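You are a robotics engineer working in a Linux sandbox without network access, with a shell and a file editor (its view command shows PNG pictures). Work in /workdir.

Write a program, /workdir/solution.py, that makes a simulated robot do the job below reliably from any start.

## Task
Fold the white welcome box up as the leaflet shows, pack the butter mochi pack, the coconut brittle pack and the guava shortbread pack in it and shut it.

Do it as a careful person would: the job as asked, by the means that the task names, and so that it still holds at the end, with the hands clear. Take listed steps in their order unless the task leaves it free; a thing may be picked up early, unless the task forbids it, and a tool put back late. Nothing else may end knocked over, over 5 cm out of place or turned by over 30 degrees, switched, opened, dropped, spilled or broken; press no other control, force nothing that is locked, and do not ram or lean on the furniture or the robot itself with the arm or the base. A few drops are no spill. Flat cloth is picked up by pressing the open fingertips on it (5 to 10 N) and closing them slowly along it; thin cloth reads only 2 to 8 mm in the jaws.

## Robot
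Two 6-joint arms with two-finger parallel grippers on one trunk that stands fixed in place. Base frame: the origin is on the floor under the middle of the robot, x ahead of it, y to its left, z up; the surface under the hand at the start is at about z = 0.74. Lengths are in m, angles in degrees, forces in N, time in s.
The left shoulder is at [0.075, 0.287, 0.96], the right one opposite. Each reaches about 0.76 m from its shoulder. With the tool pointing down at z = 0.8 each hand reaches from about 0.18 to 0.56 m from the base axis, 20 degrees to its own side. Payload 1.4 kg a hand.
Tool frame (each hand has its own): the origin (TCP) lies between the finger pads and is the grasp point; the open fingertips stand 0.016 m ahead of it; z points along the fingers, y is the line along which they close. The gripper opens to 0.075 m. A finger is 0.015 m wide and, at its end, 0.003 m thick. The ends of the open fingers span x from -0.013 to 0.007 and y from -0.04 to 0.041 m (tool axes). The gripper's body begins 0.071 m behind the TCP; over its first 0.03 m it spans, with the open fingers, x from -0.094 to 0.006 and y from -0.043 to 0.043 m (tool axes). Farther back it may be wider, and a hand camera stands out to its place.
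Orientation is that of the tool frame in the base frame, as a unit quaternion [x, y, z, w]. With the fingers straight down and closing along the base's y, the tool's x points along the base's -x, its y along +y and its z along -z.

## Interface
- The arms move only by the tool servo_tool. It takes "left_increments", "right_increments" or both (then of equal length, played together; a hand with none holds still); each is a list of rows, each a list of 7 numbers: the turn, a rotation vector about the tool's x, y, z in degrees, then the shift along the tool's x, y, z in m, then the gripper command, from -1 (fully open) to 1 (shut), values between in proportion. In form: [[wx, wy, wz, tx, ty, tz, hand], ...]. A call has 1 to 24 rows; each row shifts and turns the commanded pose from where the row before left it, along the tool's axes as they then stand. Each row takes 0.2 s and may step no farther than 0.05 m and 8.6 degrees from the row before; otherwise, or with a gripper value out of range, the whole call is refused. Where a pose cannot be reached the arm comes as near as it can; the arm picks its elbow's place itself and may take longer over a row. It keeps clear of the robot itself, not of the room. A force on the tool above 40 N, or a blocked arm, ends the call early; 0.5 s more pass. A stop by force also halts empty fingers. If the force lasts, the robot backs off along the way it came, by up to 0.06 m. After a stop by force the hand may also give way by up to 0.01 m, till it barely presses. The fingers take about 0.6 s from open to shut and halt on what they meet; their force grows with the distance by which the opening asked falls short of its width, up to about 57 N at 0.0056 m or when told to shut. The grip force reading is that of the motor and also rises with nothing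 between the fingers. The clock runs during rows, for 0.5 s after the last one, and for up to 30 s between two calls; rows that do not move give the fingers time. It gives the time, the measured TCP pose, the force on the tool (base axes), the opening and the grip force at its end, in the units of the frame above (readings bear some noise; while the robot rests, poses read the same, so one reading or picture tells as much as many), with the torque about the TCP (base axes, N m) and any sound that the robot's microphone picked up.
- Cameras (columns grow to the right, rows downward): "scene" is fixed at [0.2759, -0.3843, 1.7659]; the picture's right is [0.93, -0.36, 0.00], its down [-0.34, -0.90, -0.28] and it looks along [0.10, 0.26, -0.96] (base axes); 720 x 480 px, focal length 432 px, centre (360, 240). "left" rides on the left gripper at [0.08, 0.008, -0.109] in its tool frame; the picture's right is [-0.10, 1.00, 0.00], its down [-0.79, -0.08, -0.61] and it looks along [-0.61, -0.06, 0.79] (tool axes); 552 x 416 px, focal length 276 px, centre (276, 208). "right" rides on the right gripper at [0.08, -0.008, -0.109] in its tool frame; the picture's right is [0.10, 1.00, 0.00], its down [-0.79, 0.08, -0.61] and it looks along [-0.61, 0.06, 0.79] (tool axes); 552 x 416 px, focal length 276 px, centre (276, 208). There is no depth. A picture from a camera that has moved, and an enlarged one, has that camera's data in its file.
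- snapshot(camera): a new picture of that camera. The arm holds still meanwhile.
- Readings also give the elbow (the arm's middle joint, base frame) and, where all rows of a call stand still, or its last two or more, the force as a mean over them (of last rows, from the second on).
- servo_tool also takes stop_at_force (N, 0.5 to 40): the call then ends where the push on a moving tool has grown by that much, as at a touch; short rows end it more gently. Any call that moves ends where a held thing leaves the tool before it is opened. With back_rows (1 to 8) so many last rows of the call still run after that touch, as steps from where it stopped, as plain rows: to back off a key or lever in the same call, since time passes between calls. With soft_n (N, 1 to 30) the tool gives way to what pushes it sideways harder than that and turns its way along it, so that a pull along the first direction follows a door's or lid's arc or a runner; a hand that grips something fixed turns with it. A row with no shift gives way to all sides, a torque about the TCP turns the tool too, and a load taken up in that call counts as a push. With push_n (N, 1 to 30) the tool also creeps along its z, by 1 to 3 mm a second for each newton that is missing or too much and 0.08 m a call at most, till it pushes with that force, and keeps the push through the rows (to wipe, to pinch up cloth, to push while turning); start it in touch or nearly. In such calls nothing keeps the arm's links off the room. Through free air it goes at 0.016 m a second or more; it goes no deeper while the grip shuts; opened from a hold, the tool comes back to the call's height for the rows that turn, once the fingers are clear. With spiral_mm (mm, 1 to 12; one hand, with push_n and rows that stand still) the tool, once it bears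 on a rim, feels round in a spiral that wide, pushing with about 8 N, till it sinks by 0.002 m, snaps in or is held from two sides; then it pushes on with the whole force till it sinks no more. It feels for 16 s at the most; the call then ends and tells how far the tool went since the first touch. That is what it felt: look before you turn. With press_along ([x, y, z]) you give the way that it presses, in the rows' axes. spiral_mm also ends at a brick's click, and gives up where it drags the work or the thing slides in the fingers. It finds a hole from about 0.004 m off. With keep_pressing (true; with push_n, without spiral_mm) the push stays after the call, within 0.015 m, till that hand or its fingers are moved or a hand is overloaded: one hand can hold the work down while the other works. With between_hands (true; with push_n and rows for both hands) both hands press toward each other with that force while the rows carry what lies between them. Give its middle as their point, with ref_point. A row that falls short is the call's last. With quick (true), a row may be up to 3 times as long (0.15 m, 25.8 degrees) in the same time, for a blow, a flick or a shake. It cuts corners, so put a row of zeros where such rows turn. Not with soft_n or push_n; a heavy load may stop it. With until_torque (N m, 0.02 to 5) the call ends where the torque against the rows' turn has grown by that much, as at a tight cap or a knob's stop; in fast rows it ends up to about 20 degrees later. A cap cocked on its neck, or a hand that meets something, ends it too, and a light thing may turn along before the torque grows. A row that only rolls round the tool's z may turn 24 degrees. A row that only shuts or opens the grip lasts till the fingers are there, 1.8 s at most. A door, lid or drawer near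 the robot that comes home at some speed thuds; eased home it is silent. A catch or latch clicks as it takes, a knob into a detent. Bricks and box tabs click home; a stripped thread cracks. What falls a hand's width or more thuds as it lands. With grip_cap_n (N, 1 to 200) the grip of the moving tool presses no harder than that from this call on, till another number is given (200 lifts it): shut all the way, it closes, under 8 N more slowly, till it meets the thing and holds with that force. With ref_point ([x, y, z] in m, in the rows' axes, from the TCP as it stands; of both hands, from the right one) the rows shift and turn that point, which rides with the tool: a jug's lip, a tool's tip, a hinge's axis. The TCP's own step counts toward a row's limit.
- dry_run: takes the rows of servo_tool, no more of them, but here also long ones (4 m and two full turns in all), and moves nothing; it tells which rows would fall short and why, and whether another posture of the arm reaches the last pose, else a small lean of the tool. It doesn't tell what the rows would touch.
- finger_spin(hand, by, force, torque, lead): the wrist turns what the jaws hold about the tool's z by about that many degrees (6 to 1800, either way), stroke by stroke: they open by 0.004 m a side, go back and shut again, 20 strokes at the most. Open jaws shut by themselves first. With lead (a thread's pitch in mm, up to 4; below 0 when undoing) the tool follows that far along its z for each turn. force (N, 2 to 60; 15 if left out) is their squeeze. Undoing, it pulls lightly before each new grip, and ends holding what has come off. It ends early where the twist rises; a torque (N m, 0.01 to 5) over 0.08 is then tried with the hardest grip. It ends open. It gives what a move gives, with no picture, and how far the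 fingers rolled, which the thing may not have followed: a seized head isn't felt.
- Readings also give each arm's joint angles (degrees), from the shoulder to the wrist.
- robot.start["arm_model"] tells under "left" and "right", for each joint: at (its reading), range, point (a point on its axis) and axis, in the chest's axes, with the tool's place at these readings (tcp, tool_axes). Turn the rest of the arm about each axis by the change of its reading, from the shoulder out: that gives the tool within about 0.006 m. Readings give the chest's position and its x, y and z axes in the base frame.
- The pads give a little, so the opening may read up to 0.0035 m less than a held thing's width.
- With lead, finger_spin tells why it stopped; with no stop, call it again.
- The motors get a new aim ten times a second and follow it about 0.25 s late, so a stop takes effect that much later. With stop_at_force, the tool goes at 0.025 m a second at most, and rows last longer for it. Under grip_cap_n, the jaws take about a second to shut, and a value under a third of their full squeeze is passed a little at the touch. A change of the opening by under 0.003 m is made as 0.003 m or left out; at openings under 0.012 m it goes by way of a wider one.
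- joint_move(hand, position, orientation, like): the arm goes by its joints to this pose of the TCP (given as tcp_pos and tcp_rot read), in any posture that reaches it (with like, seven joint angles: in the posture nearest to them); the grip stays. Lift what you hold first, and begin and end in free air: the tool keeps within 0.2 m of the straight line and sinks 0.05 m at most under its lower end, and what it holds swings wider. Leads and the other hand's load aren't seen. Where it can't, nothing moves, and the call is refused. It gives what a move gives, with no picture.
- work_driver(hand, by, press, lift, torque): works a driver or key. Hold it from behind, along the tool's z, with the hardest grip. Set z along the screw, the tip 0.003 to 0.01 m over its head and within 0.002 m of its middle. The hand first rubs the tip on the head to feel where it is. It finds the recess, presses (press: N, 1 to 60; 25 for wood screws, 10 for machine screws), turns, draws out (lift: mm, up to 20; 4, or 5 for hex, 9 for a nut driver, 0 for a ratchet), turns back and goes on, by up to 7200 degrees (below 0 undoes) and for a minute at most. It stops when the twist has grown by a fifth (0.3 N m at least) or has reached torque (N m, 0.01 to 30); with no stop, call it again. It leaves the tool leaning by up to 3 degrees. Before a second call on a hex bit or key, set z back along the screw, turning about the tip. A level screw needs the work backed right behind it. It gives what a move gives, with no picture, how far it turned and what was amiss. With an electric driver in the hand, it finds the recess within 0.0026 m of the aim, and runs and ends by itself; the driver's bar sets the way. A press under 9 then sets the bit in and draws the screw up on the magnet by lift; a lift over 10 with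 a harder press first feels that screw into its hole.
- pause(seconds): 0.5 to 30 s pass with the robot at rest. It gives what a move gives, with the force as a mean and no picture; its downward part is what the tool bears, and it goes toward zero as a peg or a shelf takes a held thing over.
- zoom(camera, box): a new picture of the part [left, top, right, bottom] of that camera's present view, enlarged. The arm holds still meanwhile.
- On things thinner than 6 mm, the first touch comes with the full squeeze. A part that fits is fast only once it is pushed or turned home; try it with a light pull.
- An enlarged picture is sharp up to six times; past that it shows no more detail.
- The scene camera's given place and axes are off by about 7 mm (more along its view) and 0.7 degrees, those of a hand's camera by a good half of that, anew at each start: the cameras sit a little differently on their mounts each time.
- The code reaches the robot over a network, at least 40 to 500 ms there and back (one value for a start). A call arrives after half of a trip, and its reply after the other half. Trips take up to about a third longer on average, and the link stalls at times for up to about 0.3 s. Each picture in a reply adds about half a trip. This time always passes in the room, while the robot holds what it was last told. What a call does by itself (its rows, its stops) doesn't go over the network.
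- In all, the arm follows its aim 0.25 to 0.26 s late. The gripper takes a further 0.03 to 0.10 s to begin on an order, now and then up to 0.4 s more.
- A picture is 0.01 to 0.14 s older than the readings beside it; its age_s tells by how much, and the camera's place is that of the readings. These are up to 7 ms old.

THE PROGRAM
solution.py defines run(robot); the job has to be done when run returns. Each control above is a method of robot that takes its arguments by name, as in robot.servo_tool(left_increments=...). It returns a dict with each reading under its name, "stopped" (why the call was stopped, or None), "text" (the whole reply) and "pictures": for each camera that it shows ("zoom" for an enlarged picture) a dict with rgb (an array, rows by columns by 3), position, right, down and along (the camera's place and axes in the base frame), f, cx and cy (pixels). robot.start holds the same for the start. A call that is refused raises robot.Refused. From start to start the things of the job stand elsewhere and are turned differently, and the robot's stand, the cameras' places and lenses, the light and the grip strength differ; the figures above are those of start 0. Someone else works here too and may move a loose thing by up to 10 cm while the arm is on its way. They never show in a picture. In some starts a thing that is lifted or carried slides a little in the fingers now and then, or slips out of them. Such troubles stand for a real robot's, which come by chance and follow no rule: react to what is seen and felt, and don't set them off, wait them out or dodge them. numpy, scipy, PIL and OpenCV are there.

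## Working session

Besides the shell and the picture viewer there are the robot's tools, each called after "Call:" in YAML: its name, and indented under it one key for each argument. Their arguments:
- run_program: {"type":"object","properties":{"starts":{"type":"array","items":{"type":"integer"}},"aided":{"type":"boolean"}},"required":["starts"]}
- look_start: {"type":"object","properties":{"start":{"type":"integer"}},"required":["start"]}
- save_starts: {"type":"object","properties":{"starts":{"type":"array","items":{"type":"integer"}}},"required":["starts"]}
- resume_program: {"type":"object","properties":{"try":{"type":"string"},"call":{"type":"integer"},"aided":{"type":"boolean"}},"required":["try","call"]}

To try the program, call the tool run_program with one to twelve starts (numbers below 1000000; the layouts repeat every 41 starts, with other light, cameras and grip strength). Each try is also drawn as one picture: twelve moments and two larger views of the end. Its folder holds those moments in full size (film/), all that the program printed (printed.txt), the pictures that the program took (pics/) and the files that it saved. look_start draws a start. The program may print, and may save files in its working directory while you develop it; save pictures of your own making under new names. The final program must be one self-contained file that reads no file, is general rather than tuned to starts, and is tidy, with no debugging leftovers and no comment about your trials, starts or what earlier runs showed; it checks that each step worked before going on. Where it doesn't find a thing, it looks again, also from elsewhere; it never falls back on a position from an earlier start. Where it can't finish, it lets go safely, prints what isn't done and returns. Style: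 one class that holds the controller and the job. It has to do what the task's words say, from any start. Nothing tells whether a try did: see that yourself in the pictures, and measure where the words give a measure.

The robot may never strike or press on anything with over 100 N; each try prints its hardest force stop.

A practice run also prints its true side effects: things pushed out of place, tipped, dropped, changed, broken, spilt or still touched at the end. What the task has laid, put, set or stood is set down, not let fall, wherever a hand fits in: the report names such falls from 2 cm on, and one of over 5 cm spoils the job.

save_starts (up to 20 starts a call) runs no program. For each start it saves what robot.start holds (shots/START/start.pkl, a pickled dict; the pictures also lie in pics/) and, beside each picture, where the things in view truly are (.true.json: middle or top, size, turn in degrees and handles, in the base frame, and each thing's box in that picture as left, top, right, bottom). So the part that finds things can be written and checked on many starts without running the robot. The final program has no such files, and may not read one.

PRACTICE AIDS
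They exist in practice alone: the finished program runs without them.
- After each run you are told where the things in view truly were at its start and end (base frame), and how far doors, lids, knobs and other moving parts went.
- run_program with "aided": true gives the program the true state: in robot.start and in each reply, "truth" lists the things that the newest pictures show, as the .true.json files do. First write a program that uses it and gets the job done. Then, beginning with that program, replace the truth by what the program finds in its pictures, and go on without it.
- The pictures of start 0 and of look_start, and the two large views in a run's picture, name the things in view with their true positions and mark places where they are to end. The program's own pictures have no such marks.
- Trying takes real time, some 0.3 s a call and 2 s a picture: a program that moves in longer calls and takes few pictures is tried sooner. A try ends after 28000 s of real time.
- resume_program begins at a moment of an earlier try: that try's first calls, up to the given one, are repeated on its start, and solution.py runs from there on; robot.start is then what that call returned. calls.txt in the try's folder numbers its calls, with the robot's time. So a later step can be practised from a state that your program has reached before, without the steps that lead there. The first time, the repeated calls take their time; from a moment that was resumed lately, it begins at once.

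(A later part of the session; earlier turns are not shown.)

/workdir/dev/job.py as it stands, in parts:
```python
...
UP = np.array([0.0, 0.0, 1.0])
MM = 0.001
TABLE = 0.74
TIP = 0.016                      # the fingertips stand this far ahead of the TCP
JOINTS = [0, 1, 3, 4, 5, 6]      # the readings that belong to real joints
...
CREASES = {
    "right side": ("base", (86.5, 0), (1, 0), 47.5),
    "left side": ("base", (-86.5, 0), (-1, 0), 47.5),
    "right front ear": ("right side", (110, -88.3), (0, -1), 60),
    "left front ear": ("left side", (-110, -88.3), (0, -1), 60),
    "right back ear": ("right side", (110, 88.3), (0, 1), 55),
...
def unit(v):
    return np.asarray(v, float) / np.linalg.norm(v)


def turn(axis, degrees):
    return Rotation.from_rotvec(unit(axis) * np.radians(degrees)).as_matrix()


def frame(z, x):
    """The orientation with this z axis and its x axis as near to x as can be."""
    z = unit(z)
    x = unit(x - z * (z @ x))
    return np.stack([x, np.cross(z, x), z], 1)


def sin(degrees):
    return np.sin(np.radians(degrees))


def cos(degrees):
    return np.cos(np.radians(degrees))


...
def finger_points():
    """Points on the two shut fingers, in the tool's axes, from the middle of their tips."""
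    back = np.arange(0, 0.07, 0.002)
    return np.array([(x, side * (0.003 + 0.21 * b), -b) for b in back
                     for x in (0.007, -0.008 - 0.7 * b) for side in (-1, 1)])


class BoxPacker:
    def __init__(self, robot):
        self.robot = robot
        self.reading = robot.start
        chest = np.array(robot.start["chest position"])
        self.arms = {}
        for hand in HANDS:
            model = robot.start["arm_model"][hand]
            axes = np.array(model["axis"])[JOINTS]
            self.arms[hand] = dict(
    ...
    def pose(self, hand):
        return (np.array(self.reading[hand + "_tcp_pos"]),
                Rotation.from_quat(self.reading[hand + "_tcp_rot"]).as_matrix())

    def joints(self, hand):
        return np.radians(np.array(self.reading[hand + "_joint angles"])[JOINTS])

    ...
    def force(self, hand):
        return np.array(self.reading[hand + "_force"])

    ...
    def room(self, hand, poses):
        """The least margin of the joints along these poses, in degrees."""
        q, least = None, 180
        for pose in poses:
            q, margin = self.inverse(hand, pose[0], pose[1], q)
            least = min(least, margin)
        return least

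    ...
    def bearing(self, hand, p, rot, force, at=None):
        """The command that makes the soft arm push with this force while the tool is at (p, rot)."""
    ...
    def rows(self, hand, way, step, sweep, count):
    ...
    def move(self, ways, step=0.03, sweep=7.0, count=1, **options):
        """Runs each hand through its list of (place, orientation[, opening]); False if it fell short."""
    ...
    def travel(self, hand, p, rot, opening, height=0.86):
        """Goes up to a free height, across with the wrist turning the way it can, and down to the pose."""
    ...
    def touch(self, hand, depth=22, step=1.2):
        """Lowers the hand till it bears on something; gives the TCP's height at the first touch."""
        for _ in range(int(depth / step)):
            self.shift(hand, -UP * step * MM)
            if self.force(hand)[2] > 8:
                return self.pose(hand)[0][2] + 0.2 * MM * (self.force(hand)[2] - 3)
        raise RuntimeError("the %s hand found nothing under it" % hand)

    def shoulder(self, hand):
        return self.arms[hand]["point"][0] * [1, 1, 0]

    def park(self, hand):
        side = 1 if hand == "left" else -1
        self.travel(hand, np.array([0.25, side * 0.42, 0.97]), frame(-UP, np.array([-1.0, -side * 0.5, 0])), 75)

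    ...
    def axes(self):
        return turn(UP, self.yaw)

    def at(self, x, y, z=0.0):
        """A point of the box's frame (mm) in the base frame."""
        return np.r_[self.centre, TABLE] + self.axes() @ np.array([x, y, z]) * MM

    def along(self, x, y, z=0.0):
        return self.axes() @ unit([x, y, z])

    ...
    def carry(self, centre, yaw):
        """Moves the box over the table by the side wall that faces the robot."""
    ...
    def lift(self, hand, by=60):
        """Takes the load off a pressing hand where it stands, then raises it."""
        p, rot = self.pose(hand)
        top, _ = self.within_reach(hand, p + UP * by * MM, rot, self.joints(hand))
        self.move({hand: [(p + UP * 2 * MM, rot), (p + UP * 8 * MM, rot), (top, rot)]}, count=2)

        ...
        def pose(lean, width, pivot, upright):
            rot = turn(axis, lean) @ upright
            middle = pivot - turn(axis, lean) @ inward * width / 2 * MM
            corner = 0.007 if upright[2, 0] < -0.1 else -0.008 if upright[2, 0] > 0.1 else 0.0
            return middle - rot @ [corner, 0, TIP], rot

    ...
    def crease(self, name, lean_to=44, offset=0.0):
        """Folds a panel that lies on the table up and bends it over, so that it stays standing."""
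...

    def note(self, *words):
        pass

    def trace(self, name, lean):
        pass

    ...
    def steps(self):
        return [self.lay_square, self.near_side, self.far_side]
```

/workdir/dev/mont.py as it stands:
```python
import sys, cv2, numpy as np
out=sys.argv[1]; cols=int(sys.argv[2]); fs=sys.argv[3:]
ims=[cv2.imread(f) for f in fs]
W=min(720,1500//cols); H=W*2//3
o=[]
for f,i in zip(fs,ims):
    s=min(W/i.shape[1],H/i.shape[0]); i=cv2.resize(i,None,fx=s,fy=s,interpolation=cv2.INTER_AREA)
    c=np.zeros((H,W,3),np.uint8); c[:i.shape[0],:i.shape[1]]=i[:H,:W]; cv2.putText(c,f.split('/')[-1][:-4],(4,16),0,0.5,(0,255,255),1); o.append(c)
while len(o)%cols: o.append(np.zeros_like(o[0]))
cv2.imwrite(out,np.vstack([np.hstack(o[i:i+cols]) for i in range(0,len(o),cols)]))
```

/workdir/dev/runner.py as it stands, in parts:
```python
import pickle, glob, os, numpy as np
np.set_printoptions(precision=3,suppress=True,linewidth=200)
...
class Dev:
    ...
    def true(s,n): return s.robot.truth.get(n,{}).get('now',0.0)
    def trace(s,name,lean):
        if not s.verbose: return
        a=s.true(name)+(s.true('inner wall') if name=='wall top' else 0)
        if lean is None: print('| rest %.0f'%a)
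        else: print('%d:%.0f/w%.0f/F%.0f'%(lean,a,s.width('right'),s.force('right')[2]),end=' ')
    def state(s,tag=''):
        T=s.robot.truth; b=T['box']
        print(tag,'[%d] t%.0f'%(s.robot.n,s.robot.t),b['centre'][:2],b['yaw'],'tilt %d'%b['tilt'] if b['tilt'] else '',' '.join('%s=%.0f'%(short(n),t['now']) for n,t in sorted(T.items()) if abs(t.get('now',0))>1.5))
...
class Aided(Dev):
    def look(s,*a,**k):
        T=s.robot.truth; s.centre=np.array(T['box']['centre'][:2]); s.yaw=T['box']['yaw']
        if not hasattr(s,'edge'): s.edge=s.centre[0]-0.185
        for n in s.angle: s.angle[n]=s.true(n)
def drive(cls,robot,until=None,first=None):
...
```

View /workdir/pics/a.png

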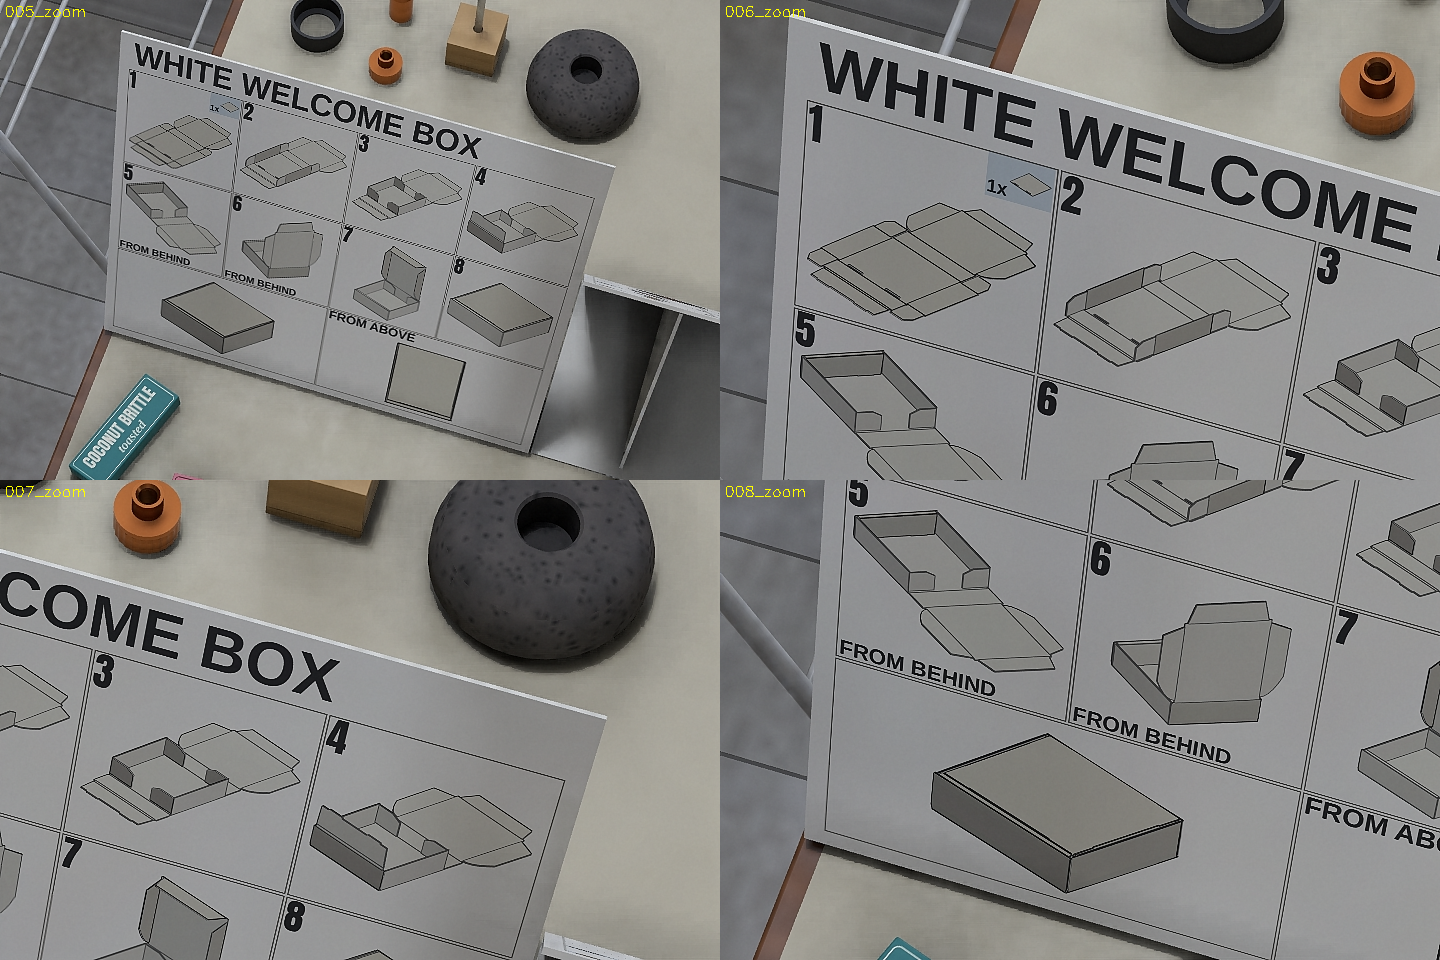

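```bash
cd /workdir; python3 - <<'E'
s=open('dev/job.py').read()
s=s.replace('''class BoxPacker:
    def __init__''','''def placed(name, angle):
    """Rotation and shift that take a panel from the flat blank to where these angles put it."""
    if name == "base":
        return np.eye(3), np.zeros(3)
    parent, point, outward, _ = CREASES[name]
    rot, shift = placed(parent, angle)
    fold, hinge = turn((outward[1], -outward[0], 0), angle[name]), np.array([*point, CARD / 2])
    return rot @ fold, shift + rot @ (hinge - fold @ hinge)


class BoxPacker:
    def __init__''')
s=s.replace('TIP = 0.016 ','CARD = 3.0                       # thickness of the card, mm\nTIP = 0.016 ')
s=s.replace('''    def note(self, *words):''','''    def panel(self, name, **angles):
        """A panel's crease point and its unit vectors: to the free edge, along the crease, out of its inner face."""
        _, point, outward, _ = CREASES[name]
        rot, shift = placed(name, {**self.angle, **angles})
        out, normal = self.axes() @ rot @ [*outward, 0], self.axes() @ rot @ UP
        return self.at(*(rot @ [*point, CARD / 2] + shift)), out, np.cross(out, normal), normal

    def apart(self, hand, tips, least):
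        """An orientation, leaning away from the other hand, in which the fingertips reach all these places."""
        side = 1 if hand == "right" else -1
        away = unit((np.mean(tips, 0) - self.shoulder(hand)) * [1, 1, 0])
        for more in range(0, 36, 4):
            rot = frame(self.along(0, -side) * np.tan(np.radians(least)) + away * np.tan(np.radians(more)) - UP,
                        self.along(1, 0))
            if self.room(hand, [(tip - rot[:, 2] * TIP, rot) for tip in tips]) > 8:
                break
        return rot

    def hold(self, hand, x, y, load=20):
        """Pins the base to the table with the shut fingers."""
        tip = self.at(x, y, CARD)
        rot = self.apart(hand, [tip, tip + UP * 70 * MM], 18)
        self.travel(hand, tip - rot[:, 2] * TIP + UP * 10 * MM, rot, 0)
        self.touch(hand)
        self.move({hand: [self.bearing(hand, self.pose(hand)[0], rot, -load * UP)]}, count=2)

    def follow(self, hand, way, name=None, limit=0.014, **options):
        """Goes through the poses one by one and makes up for the soft arm's lag as it goes."""
        lag = np.zeros(3)
        for p, rot, *opening in way:
            self.move({hand: [(p + lag, rot, *opening)]}, **{"step": 0.012, **options})
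            lag += 0.7 * (p - self.pose(hand)[0])
            lag *= min(1, limit / np.linalg.norm(lag))
            self.trace(name, (p - self.pose(hand)[0], lag), hand)

    def fold_ear(self, name, hand, radius=36, over=138):
        """Sweeps an ear in and past square with the shut fingers, while the other hand holds the base."""
        def tip(angle, rot, clear=0.0):
            hinge, out, _, normal = self.panel(name, **{name: angle})
            rising = self.panel(CREASES[name][0])[1]
            points = finger_points() @ rot.T
            points = points[points @ rising < 26 * MM]
            return (hinge + out * (radius * MM - np.mean(points @ out)) - rising * 4 * MM
                    - normal * ((CARD / 2 + clear) * MM + np.max(points @ normal)))

        first = min(self.angle[name], 90)
        angles = np.r_[np.arange(first, over, 22), over, over]
        rot = self.apart(hand, [tip(a, np.diag([-1, 1, -1])) + UP * 30 * MM for a in angles], 10)
        self.travel(hand, tip(first, rot, 12) - rot[:, 2] * TIP, rot, 0)
        self.follow(hand, [(tip(a, rot) - rot[:, 2] * TIP, rot) for a in angles], name)
        self.move({hand: [(tip(a, rot, 6) - rot[:, 2] * TIP, rot) for a in (110, 80)]})
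        self.lift(hand)
        self.trace(name, None)

    def withdraw(self, hand):
        """Takes a hand up and out of the other one's way."""
        self.lift(hand, 70)
        side = 1 if hand == "right" else -1
        p, rot = self.command[hand]
        self.travel(hand, np.r_[self.at(0, side * 220)[:2], 0.88], rot, self.opening[hand])

    def ears(self):
        for end, holder, pusher, y in (("back", "left", "right", -60), ("front", "right", "left", 60)):
            self.withdraw(pusher)
            self.hold(holder, 0, y)
            for side in ("right", "left"):
                self.fold_ear("%s %s ear" % (side, end), pusher)
                self.look()
                self.state()

    def note(self, *words):''')
s=s.replace('def trace(self, name, lean):','def trace(self, name, lean, hand="right"):')
s=s.replace('self.near_side, self.far_side]','self.near_side, self.far_side, self.ears]')
open('dev/job.py','w').write(s)
r=open('dev/runner.py').read()
r=r.replace("def trace(s,name,lean):","def trace(s,name,lean,hand='right'):")
r=r.replace("        else: print('%d:","        elif isinstance(lean,tuple): print('%.0f(%.0f) e%.0f F%.0f;'%(a,s.true(CREASES[name][0]),1000*np.linalg.norm(lean[0]),np.linalg.norm(s.force(hand))),end=' ')\n        else: print('%d:")
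r=r.replace("import pickle,","from job import CREASES\nimport pickle,")
open('dev/runner.py','w').write(r)
E
python3 -c "import sys; sys.path.insert(0,'dev'); import job"
```

```text
(no output)
```

Call:
resume_program:
  try: "runs/029_start5"
  call: 260
  aided: true

```text
start 5: the program ran to its end; ended at 430 s after 81 calls; force stops 0; side effects: wb box is still touched; wb box left back ear is still touched; picture: runs/030_start5/film.png
truly, at the start (base frame, m): white welcome box middle [0.519, -0.19, 0.741], turned 170.0 degrees; butter mochi pack middle [0.431, 0.134, 0.751], turned 91.0 degrees; white welcome box inside top [0.519, -0.191, 0.743], turned 170.0 degrees; coconut brittle pack middle [0.577, 0.183, 0.749], turned -99.0 degrees; guava shortbread pack middle [0.583, 0.083, 0.75], turned -98.0 degrees; white welcome box right side middle [0.41, -0.171, 0.741], turned to 0.0 degrees (shut 90.0, open 0.0); white welcome box right front ear middle [0.43, -0.056, 0.741], turned to -0.0 degrees (shut 90.0, open 0.0); white welcome box inner wall middle [0.547, -0.022, 0.741], turned to 0.0 degrees (shut 90.0, open 0.0); white welcome box right back ear middle [0.391, -0.285, 0.741], turned to 0.0 degrees (shut 90.0, open 0.0); white welcome box wall top middle [0.543, -0.049, 0.741], turned to -0.0 degrees (shut 90.0, open 0.0); white welcome box front wall middle [0.538, -0.076, 0.741], turned to -0.0 degrees (shut 90.0, open 0.0); white welcome box back wall middle [0.5, -0.304, 0.741], turned to -0.0 degrees (shut 90.0, open 0.0); white welcome box right lid wing middle [0.382, -0.399, 0.741], turned to 0.0 degrees (shut 90.0, open 0.0); white welcome box left front ear middle [0.648, -0.092, 0.741], turned to -0.0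 degrees (shut 90.0, open 0.0)
truly, at the end (base frame, m): white welcome box middle [0.376, -0.191, 0.741], turned -169.0 degrees; butter mochi pack middle [0.431, 0.134, 0.751], turned 91.0 degrees; white welcome box inside top [0.376, -0.193, 0.743], turned -169.0 degrees; coconut brittle pack middle [0.577, 0.183, 0.749], turned -99.0 degrees; guava shortbread pack middle [0.583, 0.083, 0.75], turned -98.0 degrees; white welcome box back wall middle [0.398, -0.305, 0.741], turned to 0.0 degrees (shut 90.0, open 0.0); white welcome box left front ear middle [0.422, -0.081, 0.771], turned to 66.1 degrees (shut 90.0, open 0.0); white welcome box left back ear middle [0.459, -0.273, 0.771], turned to 73.5 degrees (shut 90.0, open 0.0); white welcome box right back ear middle [0.323, -0.303, 0.773], turned to 64.2 degrees (shut 90.0, open 0.0); white welcome box front wall middle [0.354, -0.078, 0.742], turned to 0.1 degrees (shut 90.0, open 0.0); white welcome box wall top middle [0.349, -0.051, 0.742], turned to -0.0 degrees (shut 90.0, open 0.0); white welcome box left side middle [0.466, -0.174, 0.765], turned to 77.2 degrees (shut 90.0, open 0.0); white welcome box right side middle [0.282, -0.209, 0.764], turned to 67.1 degrees (shut 90.0, open 0.0); white welcome box inner wall middle [0.344, -0.024, 0.742], turned to 0.0 degrees (shut 90.0, open 0.0); white welcome box right front ear middle [0.284, -0.103, 0.773], turned to 57.1 degrees (shut 90.0, open 0.0); white welcome box lid middle [0.419, -0.413, 0.741], turned to -0.0 degrees (shut 90.0, open 0.0)
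truly, parts that move: white welcome box right side turns from 90 (shut) to 0 (open) degrees: 0 at the start, 0 to 132.3 on the way, 67.1 at the end; white welcome box right front ear turns from 90 (shut) to 0 (open) degrees: -0 at the start, -0 to 116.6 on the way, 57.1 at the end; white welcome box inner wall turns from 90 (shut) to 0 (open) degrees: 0 at the start, 0 to 0 on the way, 0 at the end; white welcome box right back ear turns from 90 (shut) to 0 (open) degrees: 0 at the start, -7.9 to 125.6 on the way, 64.2 at the end; white welcome box wall top turns from 90 (shut) to 0 (open) degrees: -0 at the start, -0 to -0 on the way, -0 at the end; white welcome box front wall turns from 90 (shut) to 0 (open) degrees: -0 at the start, -0 to 0.2 on the way, 0.1 at the end; white welcome box back wall turns from 90 (shut) to 0 (open) degrees: -0 at the start, -0.1 to 2.3 on the way, 0 at the end; white welcome box right lid wing turns from 90 (shut) to 0 (open) degrees: 0 at the start, 0 to 0 on the way, 0 at the end
 >>275 right : row 19 (row 19: the arm would meet the robot's body; short by 0.006 m and 0.0 degrees)
3(70) e3 F6; 12(81) e3 F5; 24(85) e1 F6; 47(84) e2 F5; 82(83) e3 F2; 93(81) e2 F4; 116(70) e3 F3; 124(66) e2 F4; 126(66) e2 F5; | rest 64
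 [287] t370 [0.376, -0.191] -169.0  ls=74 rbe=64 rs=65
0(74) e4 F11; 10(78) e3 F6; 22(86) e4 F9; 51(87) e1 F8; 81(85) e1 F9; 98(85) e3 F9; 135(85) e2 F5; 145(85) e1 F3; 144(82) e1 F6; | rest 76
 [299] t384 [0.376, -0.191] -169.0  lbe=76 ls=74 rbe=64 rs=65
0(65) e17 F2;  >>319 left : row 1 (row 1: the arm would meet the robot's body; short by 0.01 m and 0.0 degrees)
0(65) e32 F3; 28(90) e12 F6; 49(83) e7 F7; 78(79) e3 F8; 88(78) e1 F8; 101(78) e4 F10; 107(73) e3 F8; 117(70) e2 F9; | rest 57
 [328] t416 [0.376, -0.191] -169.0  lbe=74 ls=78 rbe=64 rfe=57 rs=67
0(77) e5 F10; 13(77) e2 F12; 28(81) e2 F10; 50(82) e1 F2; 78(79) e3 F11; 89(80) e2 F11; 118(80) e5 F12; 128(77) e3 F6; 125(77) e1 F6; | rest 66
 [340] t429 [0.376, -0.191] -169.0  lbe=74 lfe=66 ls=77 rbe=64 rfe=57 rs=67
== ears [341] t430 [0.376, -0.191] -169.0  lbe=74 lfe=66 ls=77 rbe=64 rfe=57 rs=67
```

View /workdir/runs/030_start5/film.png

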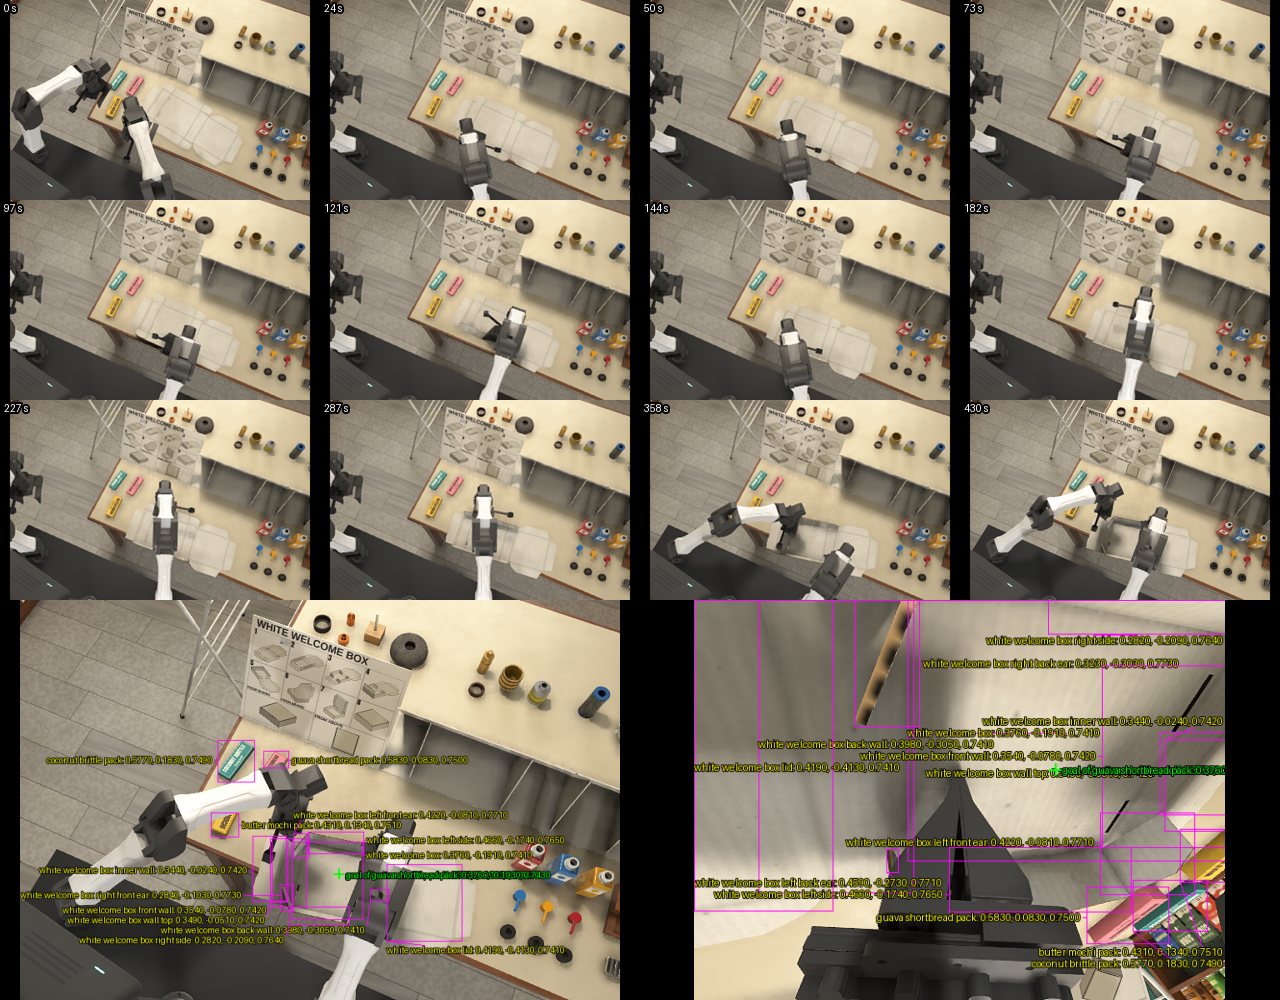

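```bash
cd /workdir; python3 - <<'E'
s=open('dev/job.py').read()
s=s.replace("radius=36, over=138","radius=36, over=162")
s=s.replace('''    def ears(self):
''','''    def inner_wall(self):
        self.withdraw("right")
        self.park("left")
        self.crease("wall top", 50, 19)

    def ears(self):
        self.carry(np.array([0.42, self.row]), 180)
''')
s=s.replace('self.far_side, self.ears]','self.far_side, self.ears, self.inner_wall]')
open('dev/job.py','w').write(s)
E
```

```text
(no output)
```

Call:
resume_program:
  try: "runs/029_start5"
  call: 260
  aided: true

```text
start 5: the program ran to its end; ended at 473 s after 112 calls; force stops 1, the hardest at 40 N; side effects: none; picture: runs/031_start5/film.png
truly, at the start (base frame, m): white welcome box middle [0.519, -0.19, 0.741], turned 170.0 degrees; butter mochi pack middle [0.431, 0.134, 0.751], turned 91.0 degrees; white welcome box inside top [0.519, -0.191, 0.743], turned 170.0 degrees; coconut brittle pack middle [0.577, 0.183, 0.749], turned -99.0 degrees; guava shortbread pack middle [0.583, 0.083, 0.75], turned -98.0 degrees; white welcome box right side middle [0.41, -0.171, 0.741], turned to 0.0 degrees (shut 90.0, open 0.0); white welcome box right front ear middle [0.43, -0.056, 0.741], turned to -0.0 degrees (shut 90.0, open 0.0); white welcome box inner wall middle [0.547, -0.022, 0.741], turned to 0.0 degrees (shut 90.0, open 0.0); white welcome box right back ear middle [0.391, -0.285, 0.741], turned to 0.0 degrees (shut 90.0, open 0.0); white welcome box wall top middle [0.543, -0.049, 0.741], turned to -0.0 degrees (shut 90.0, open 0.0); white welcome box front wall middle [0.538, -0.076, 0.741], turned to -0.0 degrees (shut 90.0, open 0.0); white welcome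 box back wall middle [0.5, -0.304, 0.741], turned to -0.0 degrees (shut 90.0, open 0.0); white welcome box right lid wing middle [0.382, -0.399, 0.741], turned to 0.0 degrees (shut 90.0, open 0.0); white welcome box left front ear middle [0.648, -0.092, 0.741], turned to -0.0 degrees (shut 90.0, open 0.0)
truly, at the end (base frame, m): white welcome box middle [0.423, -0.19, 0.742], turned 179.0 degrees; butter mochi pack middle [0.431, 0.134, 0.751], turned 91.0 degrees; white welcome box inside top [0.423, -0.192, 0.743], turned 179.0 degrees; coconut brittle pack middle [0.577, 0.183, 0.749], turned -99.0 degrees; guava shortbread pack middle [0.583, 0.083, 0.75], turned -98.0 degrees; white welcome box inner wall middle [0.425, -0.02, 0.742], turned to 0.0 degrees (shut 90.0, open 0.0); white welcome box wall top middle [0.425, -0.047, 0.742], turned to -0.0 degrees (shut 90.0, open 0.0); white welcome box front wall middle [0.425, -0.075, 0.742], turned to 0.0 degrees (shut 90.0, open 0.0); white welcome box right front ear middle [0.353, -0.096, 0.776], turned to 80.0 degrees (shut 90.0, open 0.0); white welcome box left front ear middle [0.495, -0.095, 0.775], turned to 73.1 degrees (shut 90.0, open 0.0); white welcome box right side middle [0.325, -0.189, 0.763], turned to 63.4 degrees (shut 90.0, open 0.0); white welcome box left side middle [0.519, -0.192, 0.764], turned to 66.6 degrees (shut 90.0, open 0.0); white welcome box right back ear middle [0.348, -0.282, 0.775], turned to 79.0 degrees (shut 90.0, open 0.0); white welcome box left back ear middle [0.494, -0.288, 0.774], turned to 72.4 degrees (shut 90.0, open 0.0); white welcome box back wall middle [0.421, -0.306, 0.742], turned to 0.0 degrees (shut 90.0, open 0.0); white welcome box leaflet middle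 [0.804, 0.026, 0.873], turned -90.0 degrees
truly, parts that move: white welcome box right side turns from 90 (shut) to 0 (open) degrees: 0 at the start, 0 to 92 on the way, 63.4 at the end; white welcome box right front ear turns from 90 (shut) to 0 (open) degrees: -0 at the start, -0.5 to 155.5 on the way, 80 at the end; white welcome box inner wall turns from 90 (shut) to 0 (open) degrees: 0 at the start, 0 to 0 on the way, 0 at the end; white welcome box right back ear turns from 90 (shut) to 0 (open) degrees: 0 at the start, 0 to 151.3 on the way, 79 at the end; white welcome box wall top turns from 90 (shut) to 0 (open) degrees: -0 at the start, -0 to -0 on the way, -0 at the end; white welcome box front wall turns from 90 (shut) to 0 (open) degrees: -0 at the start, -0 to 0.1 on the way, 0 at the end; white welcome box back wall turns from 90 (shut) to 0 (open) degrees: -0 at the start, -0 to 0.4 on the way, 0 at the end; white welcome box right lid wing turns from 90 (shut) to 0 (open) degrees: 0 at the start, 0 to 0 on the way, 0 at the end
7(71) e4 F6; 14(81) e3 F4; 24(83) e2 F6; 51(82) e1 F5; 82(82) e3 F4; 93(81) e2 F5; 115(71) e3 F3; 143(66) e4 F2; 150(63) e2 F5; 151(63) e1 F5; | rest 79
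 [293] t383 [0.423, -0.177] -177.0  ls=74 rbe=79 rs=62
2(74) e3 F12; 11(79) e3 F10; 22(87) e3 F10; 50(87) e1 F11; 82(86) e2 F4; 97(86) e4 F4; 133(84) e2 F4; 156(80) e3 F8; 161(73) e3 F8; 160(72) e2 F6; | rest 86
 [306] t398 [0.423, -0.177] -177.0  lbe=86 ls=69 rbe=79 rs=62
 >>322 left : row 11 (row 11: the arm would meet the robot's body; short by 0.021 m and 0.0 degrees)
0(62) e19 F3; -0(62) e22 F25; 31(92) e10 F8; 44(86) e5 F8; 77(81) e4 F7; 88(79) e2 F10; 97(79) e5 F11; 135(66) e4 F10; 151(64) e5 F10; 156(64) e3 F11; | rest 80
 [335] t430 [0.423, -0.177] -178.0  lbe=72 ls=70 rbe=79 rfe=80 rs=63
 >>336 stopped in row 10 (left hand): the force on the tool passed its limit at 40 N 
0(70) e1 F3; 9(75) e2 F12; 14(82) e2 F11; 30(87) e2 F11; 60(87) e2 F4; 90(82) e4 F12; 94(81) e5 F12; 132(71) e5 F12; 142(67) e5 F14; 138(67) e4 F10; | rest 73
 [349] t446 [0.423, -0.19] 179.0  lbe=72 lfe=73 ls=67 rbe=79 rfe=80 rs=63
== ears [350] t447 [0.423, -0.19] 179.0  lbe=72 lfe=73 ls=67 rbe=79 rfe=80 rs=63
FAIL the right hand found nothing under it
 [372] t473 [0.423, -0.19] 179.0  lbe=72 lfe=73 ls=67 rbe=79 rfe=80 rs=63
```

```bash
cd /workdir; ls runs/031_start5/film; python3 dev/mont.py pics/a.png 2 runs/031_start5/film/1[01]*.png
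```

```text
00_334s.png
01_357s.png
02_357s.png
03_376s.png
04_396s.png
05_396s.png
06_417s.png
07_417s.png
08_440s.png
09_463s.png
10_463s.png
11_473s.png
```

View /workdir/runs/031_start5/film.png

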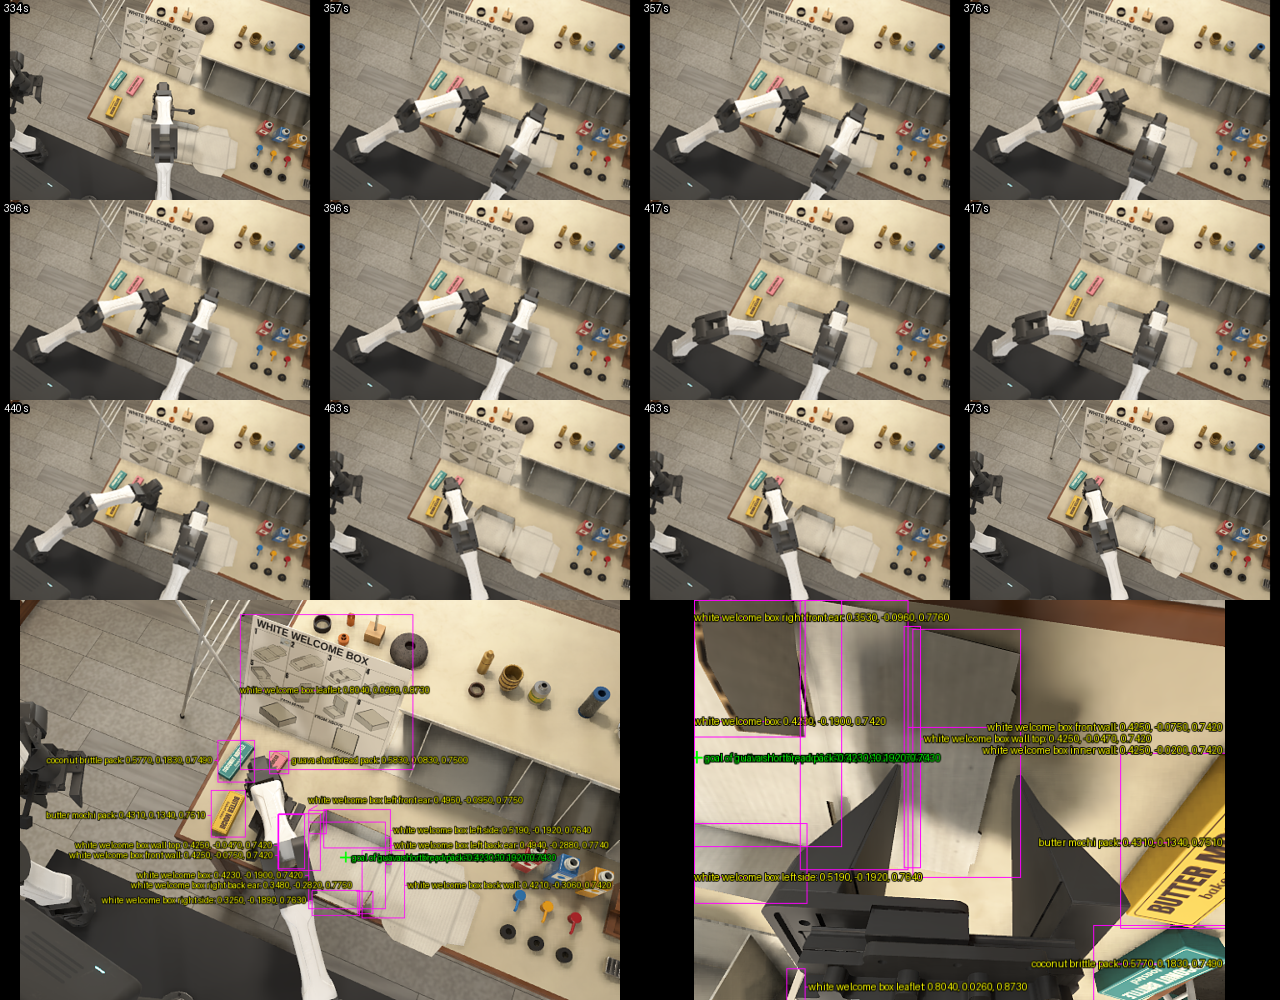

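```bash
cd /workdir; cat > solution.py <<'E'
import sys; sys.path.insert(0,'/workdir/dev')
from job import *; from runner import *
class J(Aided,BoxPacker):
    def touch(s,hand,depth=22,step=1.2):
        for _ in range(int(depth / step)):
            s.shift(hand, -UP * step * MM)
            print(s.command[hand][0],s.pose(hand)[0],s.force(hand),np.degrees(s.joints(hand)).round())
            if s.force(hand)[2] > 8: break
        print(s.reading['text'][-600:])
        raise RuntimeError('x')
def run(robot): drive(J,robot)
E
```

```text
(no output)
```

Call:
resume_program:
  try: "runs/031_start5"
  call: 350
  aided: true

```text
start 5: the program ran to its end; ended at 473 s after 22 calls; force stops 1, the hardest at 40 N; side effects: none; picture: runs/032_start5/film.png
truly, at the start (base frame, m): white welcome box middle [0.519, -0.19, 0.741], turned 170.0 degrees; butter mochi pack middle [0.431, 0.134, 0.751], turned 91.0 degrees; white welcome box inside top [0.519, -0.191, 0.743], turned 170.0 degrees; coconut brittle pack middle [0.577, 0.183, 0.749], turned -99.0 degrees; guava shortbread pack middle [0.583, 0.083, 0.75], turned -98.0 degrees; white welcome box right side middle [0.41, -0.171, 0.741], turned to 0.0 degrees (shut 90.0, open 0.0); white welcome box right front ear middle [0.43, -0.056, 0.741], turned to -0.0 degrees (shut 90.0, open 0.0); white welcome box inner wall middle [0.547, -0.022, 0.741], turned to 0.0 degrees (shut 90.0, open 0.0); white welcome box right back ear middle [0.391, -0.285, 0.741], turned to 0.0 degrees (shut 90.0, open 0.0); white welcome box wall top middle [0.543, -0.049, 0.741], turned to -0.0 degrees (shut 90.0, open 0.0); white welcome box front wall middle [0.538, -0.076, 0.741], turned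 to -0.0 degrees (shut 90.0, open 0.0); white welcome box back wall middle [0.5, -0.304, 0.741], turned to -0.0 degrees (shut 90.0, open 0.0); white welcome box right lid wing middle [0.382, -0.399, 0.741], turned to 0.0 degrees (shut 90.0, open 0.0); white welcome box left front ear middle [0.648, -0.092, 0.741], turned to -0.0 degrees (shut 90.0, open 0.0)
truly, at the end (base frame, m): white welcome box middle [0.423, -0.19, 0.742], turned 179.0 degrees; butter mochi pack middle [0.431, 0.134, 0.751], turned 91.0 degrees; white welcome box inside top [0.423, -0.192, 0.743], turned 179.0 degrees; coconut brittle pack middle [0.577, 0.183, 0.749], turned -99.0 degrees; guava shortbread pack middle [0.583, 0.083, 0.75], turned -98.0 degrees; white welcome box inner wall middle [0.425, -0.02, 0.742], turned to 0.0 degrees (shut 90.0, open 0.0); white welcome box wall top middle [0.425, -0.047, 0.742], turned to -0.0 degrees (shut 90.0, open 0.0); white welcome box front wall middle [0.425, -0.075, 0.742], turned to 0.0 degrees (shut 90.0, open 0.0); white welcome box right front ear middle [0.353, -0.096, 0.776], turned to 80.0 degrees (shut 90.0, open 0.0); white welcome box left front ear middle [0.495, -0.095, 0.775], turned to 73.1 degrees (shut 90.0, open 0.0); white welcome box right side middle [0.325, -0.189, 0.763], turned to 63.4 degrees (shut 90.0, open 0.0); white welcome box left side middle [0.519, -0.192, 0.764], turned to 66.6 degrees (shut 90.0, open 0.0); white welcome box right back ear middle [0.348, -0.282, 0.775], turned to 79.0 degrees (shut 90.0, open 0.0); white welcome box left back ear middle [0.494, -0.288, 0.774], turned to 72.4 degrees (shut 90.0, open 0.0); white welcome box back wall middle [0.421, -0.306, 0.742], turned to 0.0 degrees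 (shut 90.0, open 0.0); white welcome box leaflet middle [0.804, 0.026, 0.873], turned -90.0 degrees
truly, parts that move: white welcome box right side turns from 90 (shut) to 0 (open) degrees: 0 at the start, 0 to 92 on the way, 63.4 at the end; white welcome box right front ear turns from 90 (shut) to 0 (open) degrees: -0 at the start, -0.5 to 155.5 on the way, 80 at the end; white welcome box inner wall turns from 90 (shut) to 0 (open) degrees: 0 at the start, 0 to 0 on the way, 0 at the end; white welcome box right back ear turns from 90 (shut) to 0 (open) degrees: 0 at the start, 0 to 151.3 on the way, 79 at the end; white welcome box wall top turns from 90 (shut) to 0 (open) degrees: -0 at the start, -0 to -0 on the way, -0 at the end; white welcome box front wall turns from 90 (shut) to 0 (open) degrees: -0 at the start, -0 to 0.1 on the way, 0 at the end; white welcome box back wall turns from 90 (shut) to 0 (open) degrees: -0 at the start, -0 to 0.4 on the way, 0 at the end; white welcome box right lid wing turns from 90 (shut) to 0 (open) degrees: 0 at the start, 0 to 0 on the way, 0 at the end
[ 0.407 -0.018  0.765] [ 0.407 -0.011  0.79 ] [2.  1.  0.7] [38. 65. 48. 72. 95. 40.]
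[ 0.407 -0.018  0.763] [ 0.406 -0.011  0.789] [1.3 1.4 1. ] [38. 65. 48. 72. 95. 40.]
[ 0.407 -0.018  0.762] [ 0.406 -0.012  0.787] [2.2 2.2 0.7] [38. 65. 49. 72. 95. 40.]
[ 0.407 -0.018  0.761] [ 0.406 -0.011  0.786] [-0.7 -0.1  1.2] [38. 65. 49. 71. 95. 40.]
[ 0.407 -0.018  0.76 ] [ 0.405 -0.011  0.785] [0.9 1.7 1.5] [38. 65. 49. 71. 95. 40.]
[ 0.407 -0.018  0.759] [ 0.405 -0.012  0.783] [-0.2 -0.3  1.2] [38. 65. 50. 71. 95. 40.]
[ 0.407 -0.018  0.757] [ 0.406 -0.011  0.783] [-6.2 -4.9 -0.1] [38. 65. 50. 71. 95. 40.]
[ 0.407 -0.018  0.756] [ 0.405 -0.011  0.782] [0.7 0.1 1.7] [38. 65. 50. 70. 95. 40.]
[ 0.407 -0.018  0.755] [ 0.405 -0.012  0.781] [2.2 1.4 0.2] [38. 65. 50. 70. 95. 40.]
[ 0.407 -0.018  0.754] [ 0.405 -0.012  0.779] [-1.4 -1.7  0.6] [38. 66. 50. 70. 95. 40.]
[ 0.407 -0.018  0.753] [ 0.406 -0.011  0.778] [-6.1 -5.4  1.5] [38. 66. 50. 70. 95. 40.]
[ 0.407 -0.018  0.751] [ 0.406 -0.011  0.777] [-3.5 -2.8  2.3] [38. 66. 50. 70. 95. 40.]
[ 0.407 -0.018  0.75 ] [ 0.405 -0.011  0.776] [1.3 0.8 1.2] [38. 66. 50. 70. 95. 40.]
[ 0.407 -0.018  0.749] [ 0.405 -0.011  0.775] [-1.3 -2.1  1.1] [38. 66. 50. 69. 95. 40.]
[ 0.407 -0.018  0.748] [ 0.406 -0.01   0.774] [ 1.3 -0.3  2. ] [38. 66. 50. 69. 95. 40.]
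[ 0.407 -0.018  0.747] [ 0.405 -0.011  0.772] [1.7 1.2 1. ] [38. 66. 50. 69. 95. 40.]
[ 0.407 -0.018  0.745] [ 0.405 -0.011  0.771] [-4.9 -4.6  0.8] [38. 66. 50. 69. 95. 40.]
[ 0.407 -0.018  0.744] [ 0.406 -0.011  0.769] [3.7 2.9 0.3] [38. 66. 51. 68. 95. 40.]
_joint angles: [-31.5, -1.7, 0.0, 107.6, 73.3, 90.1, -4.7]
left_elbow: [0.071, 0.3059, 1.224]
right_tcp_pos: [0.4055, -0.011, 0.7695]
right_tcp_rot: [0.015, 0.998, -0.066, -0.009]
right_force: [3.7, 2.9, 0.3]
right_wrist_torque: [0.03, 0.09, 0.02]
right_grip_width: 0.0637
right_grip_force: 0.0
right_joint angles: [38.2, 66.5, 0.0, 50.6, 68.5, 95.2, 40.3]
right_elbow: [0.2661, -0.1378, 1.0651]
right joints allow a turn about the tool's z of: [70.0, -160.0]
chest position: [-0.0001, -0.0, 0.9601]
chest axes: [[1.0, 0.0, 0.0], [0.0, 1.0, 0.0], [0.0, 0.0, 1.0]]
stops so far: 1, the hardest at 40 N
FAIL x
 [372] t473 [0.423, -0.19] 179.0  lbe=72 lfe=73 ls=67 rbe=79 rfe=80 rs=63
```

```bash
cd /workdir; cat > solution.py <<'E'
import sys; sys.path.insert(0,'/workdir/dev')
from job import *; from runner import *
import re
def run(robot):
    j=BoxPacker(robot); j.park('right'); j.park('left')
    def dry(hand,poses):
        keep=j.command[hand]; rows=j.rows(hand,poses,9,900,1); j.command[hand]=keep
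        return robot.dry_run(**{hand+'_increments':rows})
    for hand,y in (('left',-0.05),('left',-0.13),('right',-0.3)):
      for cam in ((0,45,90,135,180,225) if hand=='left' else (90,135,180,225,270)):
        out=[]
        for tilt in (0,18,30):
            u=np.array([0,-1.,0]) if hand=='left' else np.array([0,1.,0])
            rot=frame(u*np.tan(np.radians(tilt))-UP,np.array([cos(cam+10*(cam==0)),sin(cam+10*(cam==0)),0]))
            xs=np.arange(0.36,0.17,-0.01)
            r=dry(hand,[(np.array([0.36,y,0.86]),rot)]+[(np.array([x,y,0.76])-rot[:,2]*TIP,rot) for x in xs])
            if cam==180 and tilt==18 and y==-0.05: print({k:v for k,v in r.items() if k!='text'},r['text'][:900])
            m=re.findall(r'row (\d+)',r['text'])
            out.append('%.2f'%xs[max(0,int(m[0])-2)] if m else 'ok')
        print(hand,y,'cam',cam,out)
E
```

```text
(no output)
```

Call:
run_program:
  starts: [5]

```text
start 5: the program ran to its end; ended at 9 s after 53 calls; force stops 0; side effects: none; picture: runs/033_start5/film.png
truly, at the start (base frame, m): white welcome box middle [0.519, -0.19, 0.741], turned 170.0 degrees; butter mochi pack middle [0.431, 0.134, 0.751], turned 91.0 degrees; white welcome box inside top [0.519, -0.191, 0.743], turned 170.0 degrees; coconut brittle pack middle [0.577, 0.183, 0.749], turned -99.0 degrees; guava shortbread pack middle [0.583, 0.083, 0.75], turned -98.0 degrees; white welcome box right side middle [0.41, -0.171, 0.741], turned to 0.0 degrees (shut 90.0, open 0.0); white welcome box right front ear middle [0.43, -0.056, 0.741], turned to -0.0 degrees (shut 90.0, open 0.0); white welcome box inner wall middle [0.547, -0.022, 0.741], turned to 0.0 degrees (shut 90.0, open 0.0); white welcome box right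 back ear middle [0.391, -0.285, 0.741], turned to 0.0 degrees (shut 90.0, open 0.0); white welcome box wall top middle [0.543, -0.049, 0.741], turned to -0.0 degrees (shut 90.0, open 0.0); white welcome box front wall middle [0.538, -0.076, 0.741], turned to -0.0 degrees (shut 90.0, open 0.0); white welcome box back wall middle [0.5, -0.304, 0.741], turned to -0.0 degrees (shut 90.0, open 0.0); white welcome box right lid wing middle [0.382, -0.399, 0.741], turned to 0.0 degrees (shut 90.0, open 0.0); white welcome box left front ear middle [0.648, -0.092, 0.741], turned to -0.0 degrees (shut 90.0, open 0.0)
truly, at the end (base frame, m): white welcome box middle [0.519, -0.19, 0.741], turned 170.0 degrees; butter mochi pack middle [0.431, 0.134, 0.751], turned 91.0 degrees; white welcome box inside top [0.519, -0.191, 0.743], turned 170.0 degrees; coconut brittle pack middle [0.577, 0.183, 0.749], turned -99.0 degrees; guava shortbread pack middle [0.583, 0.083, 0.75], turned -98.0 degrees; white welcome box right lid wing middle [0.382, -0.399, 0.741], turned to 0.0 degrees (shut 90.0, open 0.0); white welcome box right back ear middle [0.391, -0.285, 0.741], turned to 0.0 degrees (shut 90.0, open 0.0); white welcome box lid middle [0.482, -0.413, 0.741], turned to 0.0 degrees (shut 90.0, open 0.0); white welcome box lid flap middle [0.464, -0.517, 0.741], turned to 0.0 degrees (shut 90.0, open 0.0); white welcome box back wall middle [0.5, -0.304, 0.741], turned to -0.0 degrees (shut 90.0, open 0.0); white welcome box right side middle [0.41, -0.171, 0.741], turned to 0.0 degrees (shut 90.0, open 0.0); white welcome box left lid wing middle [0.58, -0.433, 0.741], turned to 0.0 degrees (shut 90.0, open 0.0); white welcome box left back ear middle [0.609, -0.322, 0.741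], turned to 0.0 degrees (shut 90.0, open 0.0); red syrup bottle middle [0.61, -0.615, 0.803], turned -94.0 degrees
truly, parts that move: white welcome box right side turns from 90 (shut) to 0 (open) degrees: 0 at the start, 0 to 0 on the way, 0 at the end; white welcome box right front ear turns from 90 (shut) to 0 (open) degrees: -0 at the start, -0 to -0 on the way, -0 at the end; white welcome box inner wall turns from 90 (shut) to 0 (open) degrees: 0 at the start, 0 to 0 on the way, 0 at the end; white welcome box right back ear turns from 90 (shut) to 0 (open) degrees: 0 at the start, 0 to 0 on the way, 0 at the end; white welcome box wall top turns from 90 (shut) to 0 (open) degrees: -0 at the start, -0 to -0 on the way, -0 at the end; white welcome box front wall turns from 90 (shut) to 0 (open) degrees: -0 at the start, -0 to -0 on the way, -0 at the end; white welcome box back wall turns from 90 (shut) to 0 (open) degrees: -0 at the start, -0 to -0 on the way, -0 at the end; white welcome box right lid wing turns from 90 (shut) to 0 (open) degrees: 0 at the start, 0 to 0 on the way, 0 at the end
left -0.05 cam 0 ['0.36', '0.36', '0.36']
left -0.05 cam 45 ['0.27', '0.27', '0.27']
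left -0.05 cam 90 ['0.22', '0.22', '0.22']
left -0.05 cam 135 ['0.21', '0.22', '0.23']
{'stopped': None, 'every row is in reach': '', 'pictures': {}} every row is in reach
left -0.05 cam 180 ['ok', 'ok', '0.24']
left -0.05 cam 225 ['0.20', '0.20', '0.20']
left -0.13 cam 0 ['0.36', '0.36', '0.36']
left -0.13 cam 45 ['0.36', '0.27', '0.27']
left -0.13 cam 90 ['0.36', '0.22', '0.22']
left -0.13 cam 135 ['0.36', '0.22', '0.23']
left -0.13 cam 180 ['0.36', 'ok', '0.24']
left -0.13 cam 225 ['0.20', '0.20', '0.20']
right -0.3 cam 90 ['0.22', '0.22', '0.22']
right -0.3 cam 135 ['0.20', '0.20', '0.20']
right -0.3 cam 180 ['0.20', '0.19', '0.24']
right -0.3 cam 225 ['0.21', '0.22', '0.23']
right -0.3 cam 270 ['0.22', '0.22', '0.22']
```

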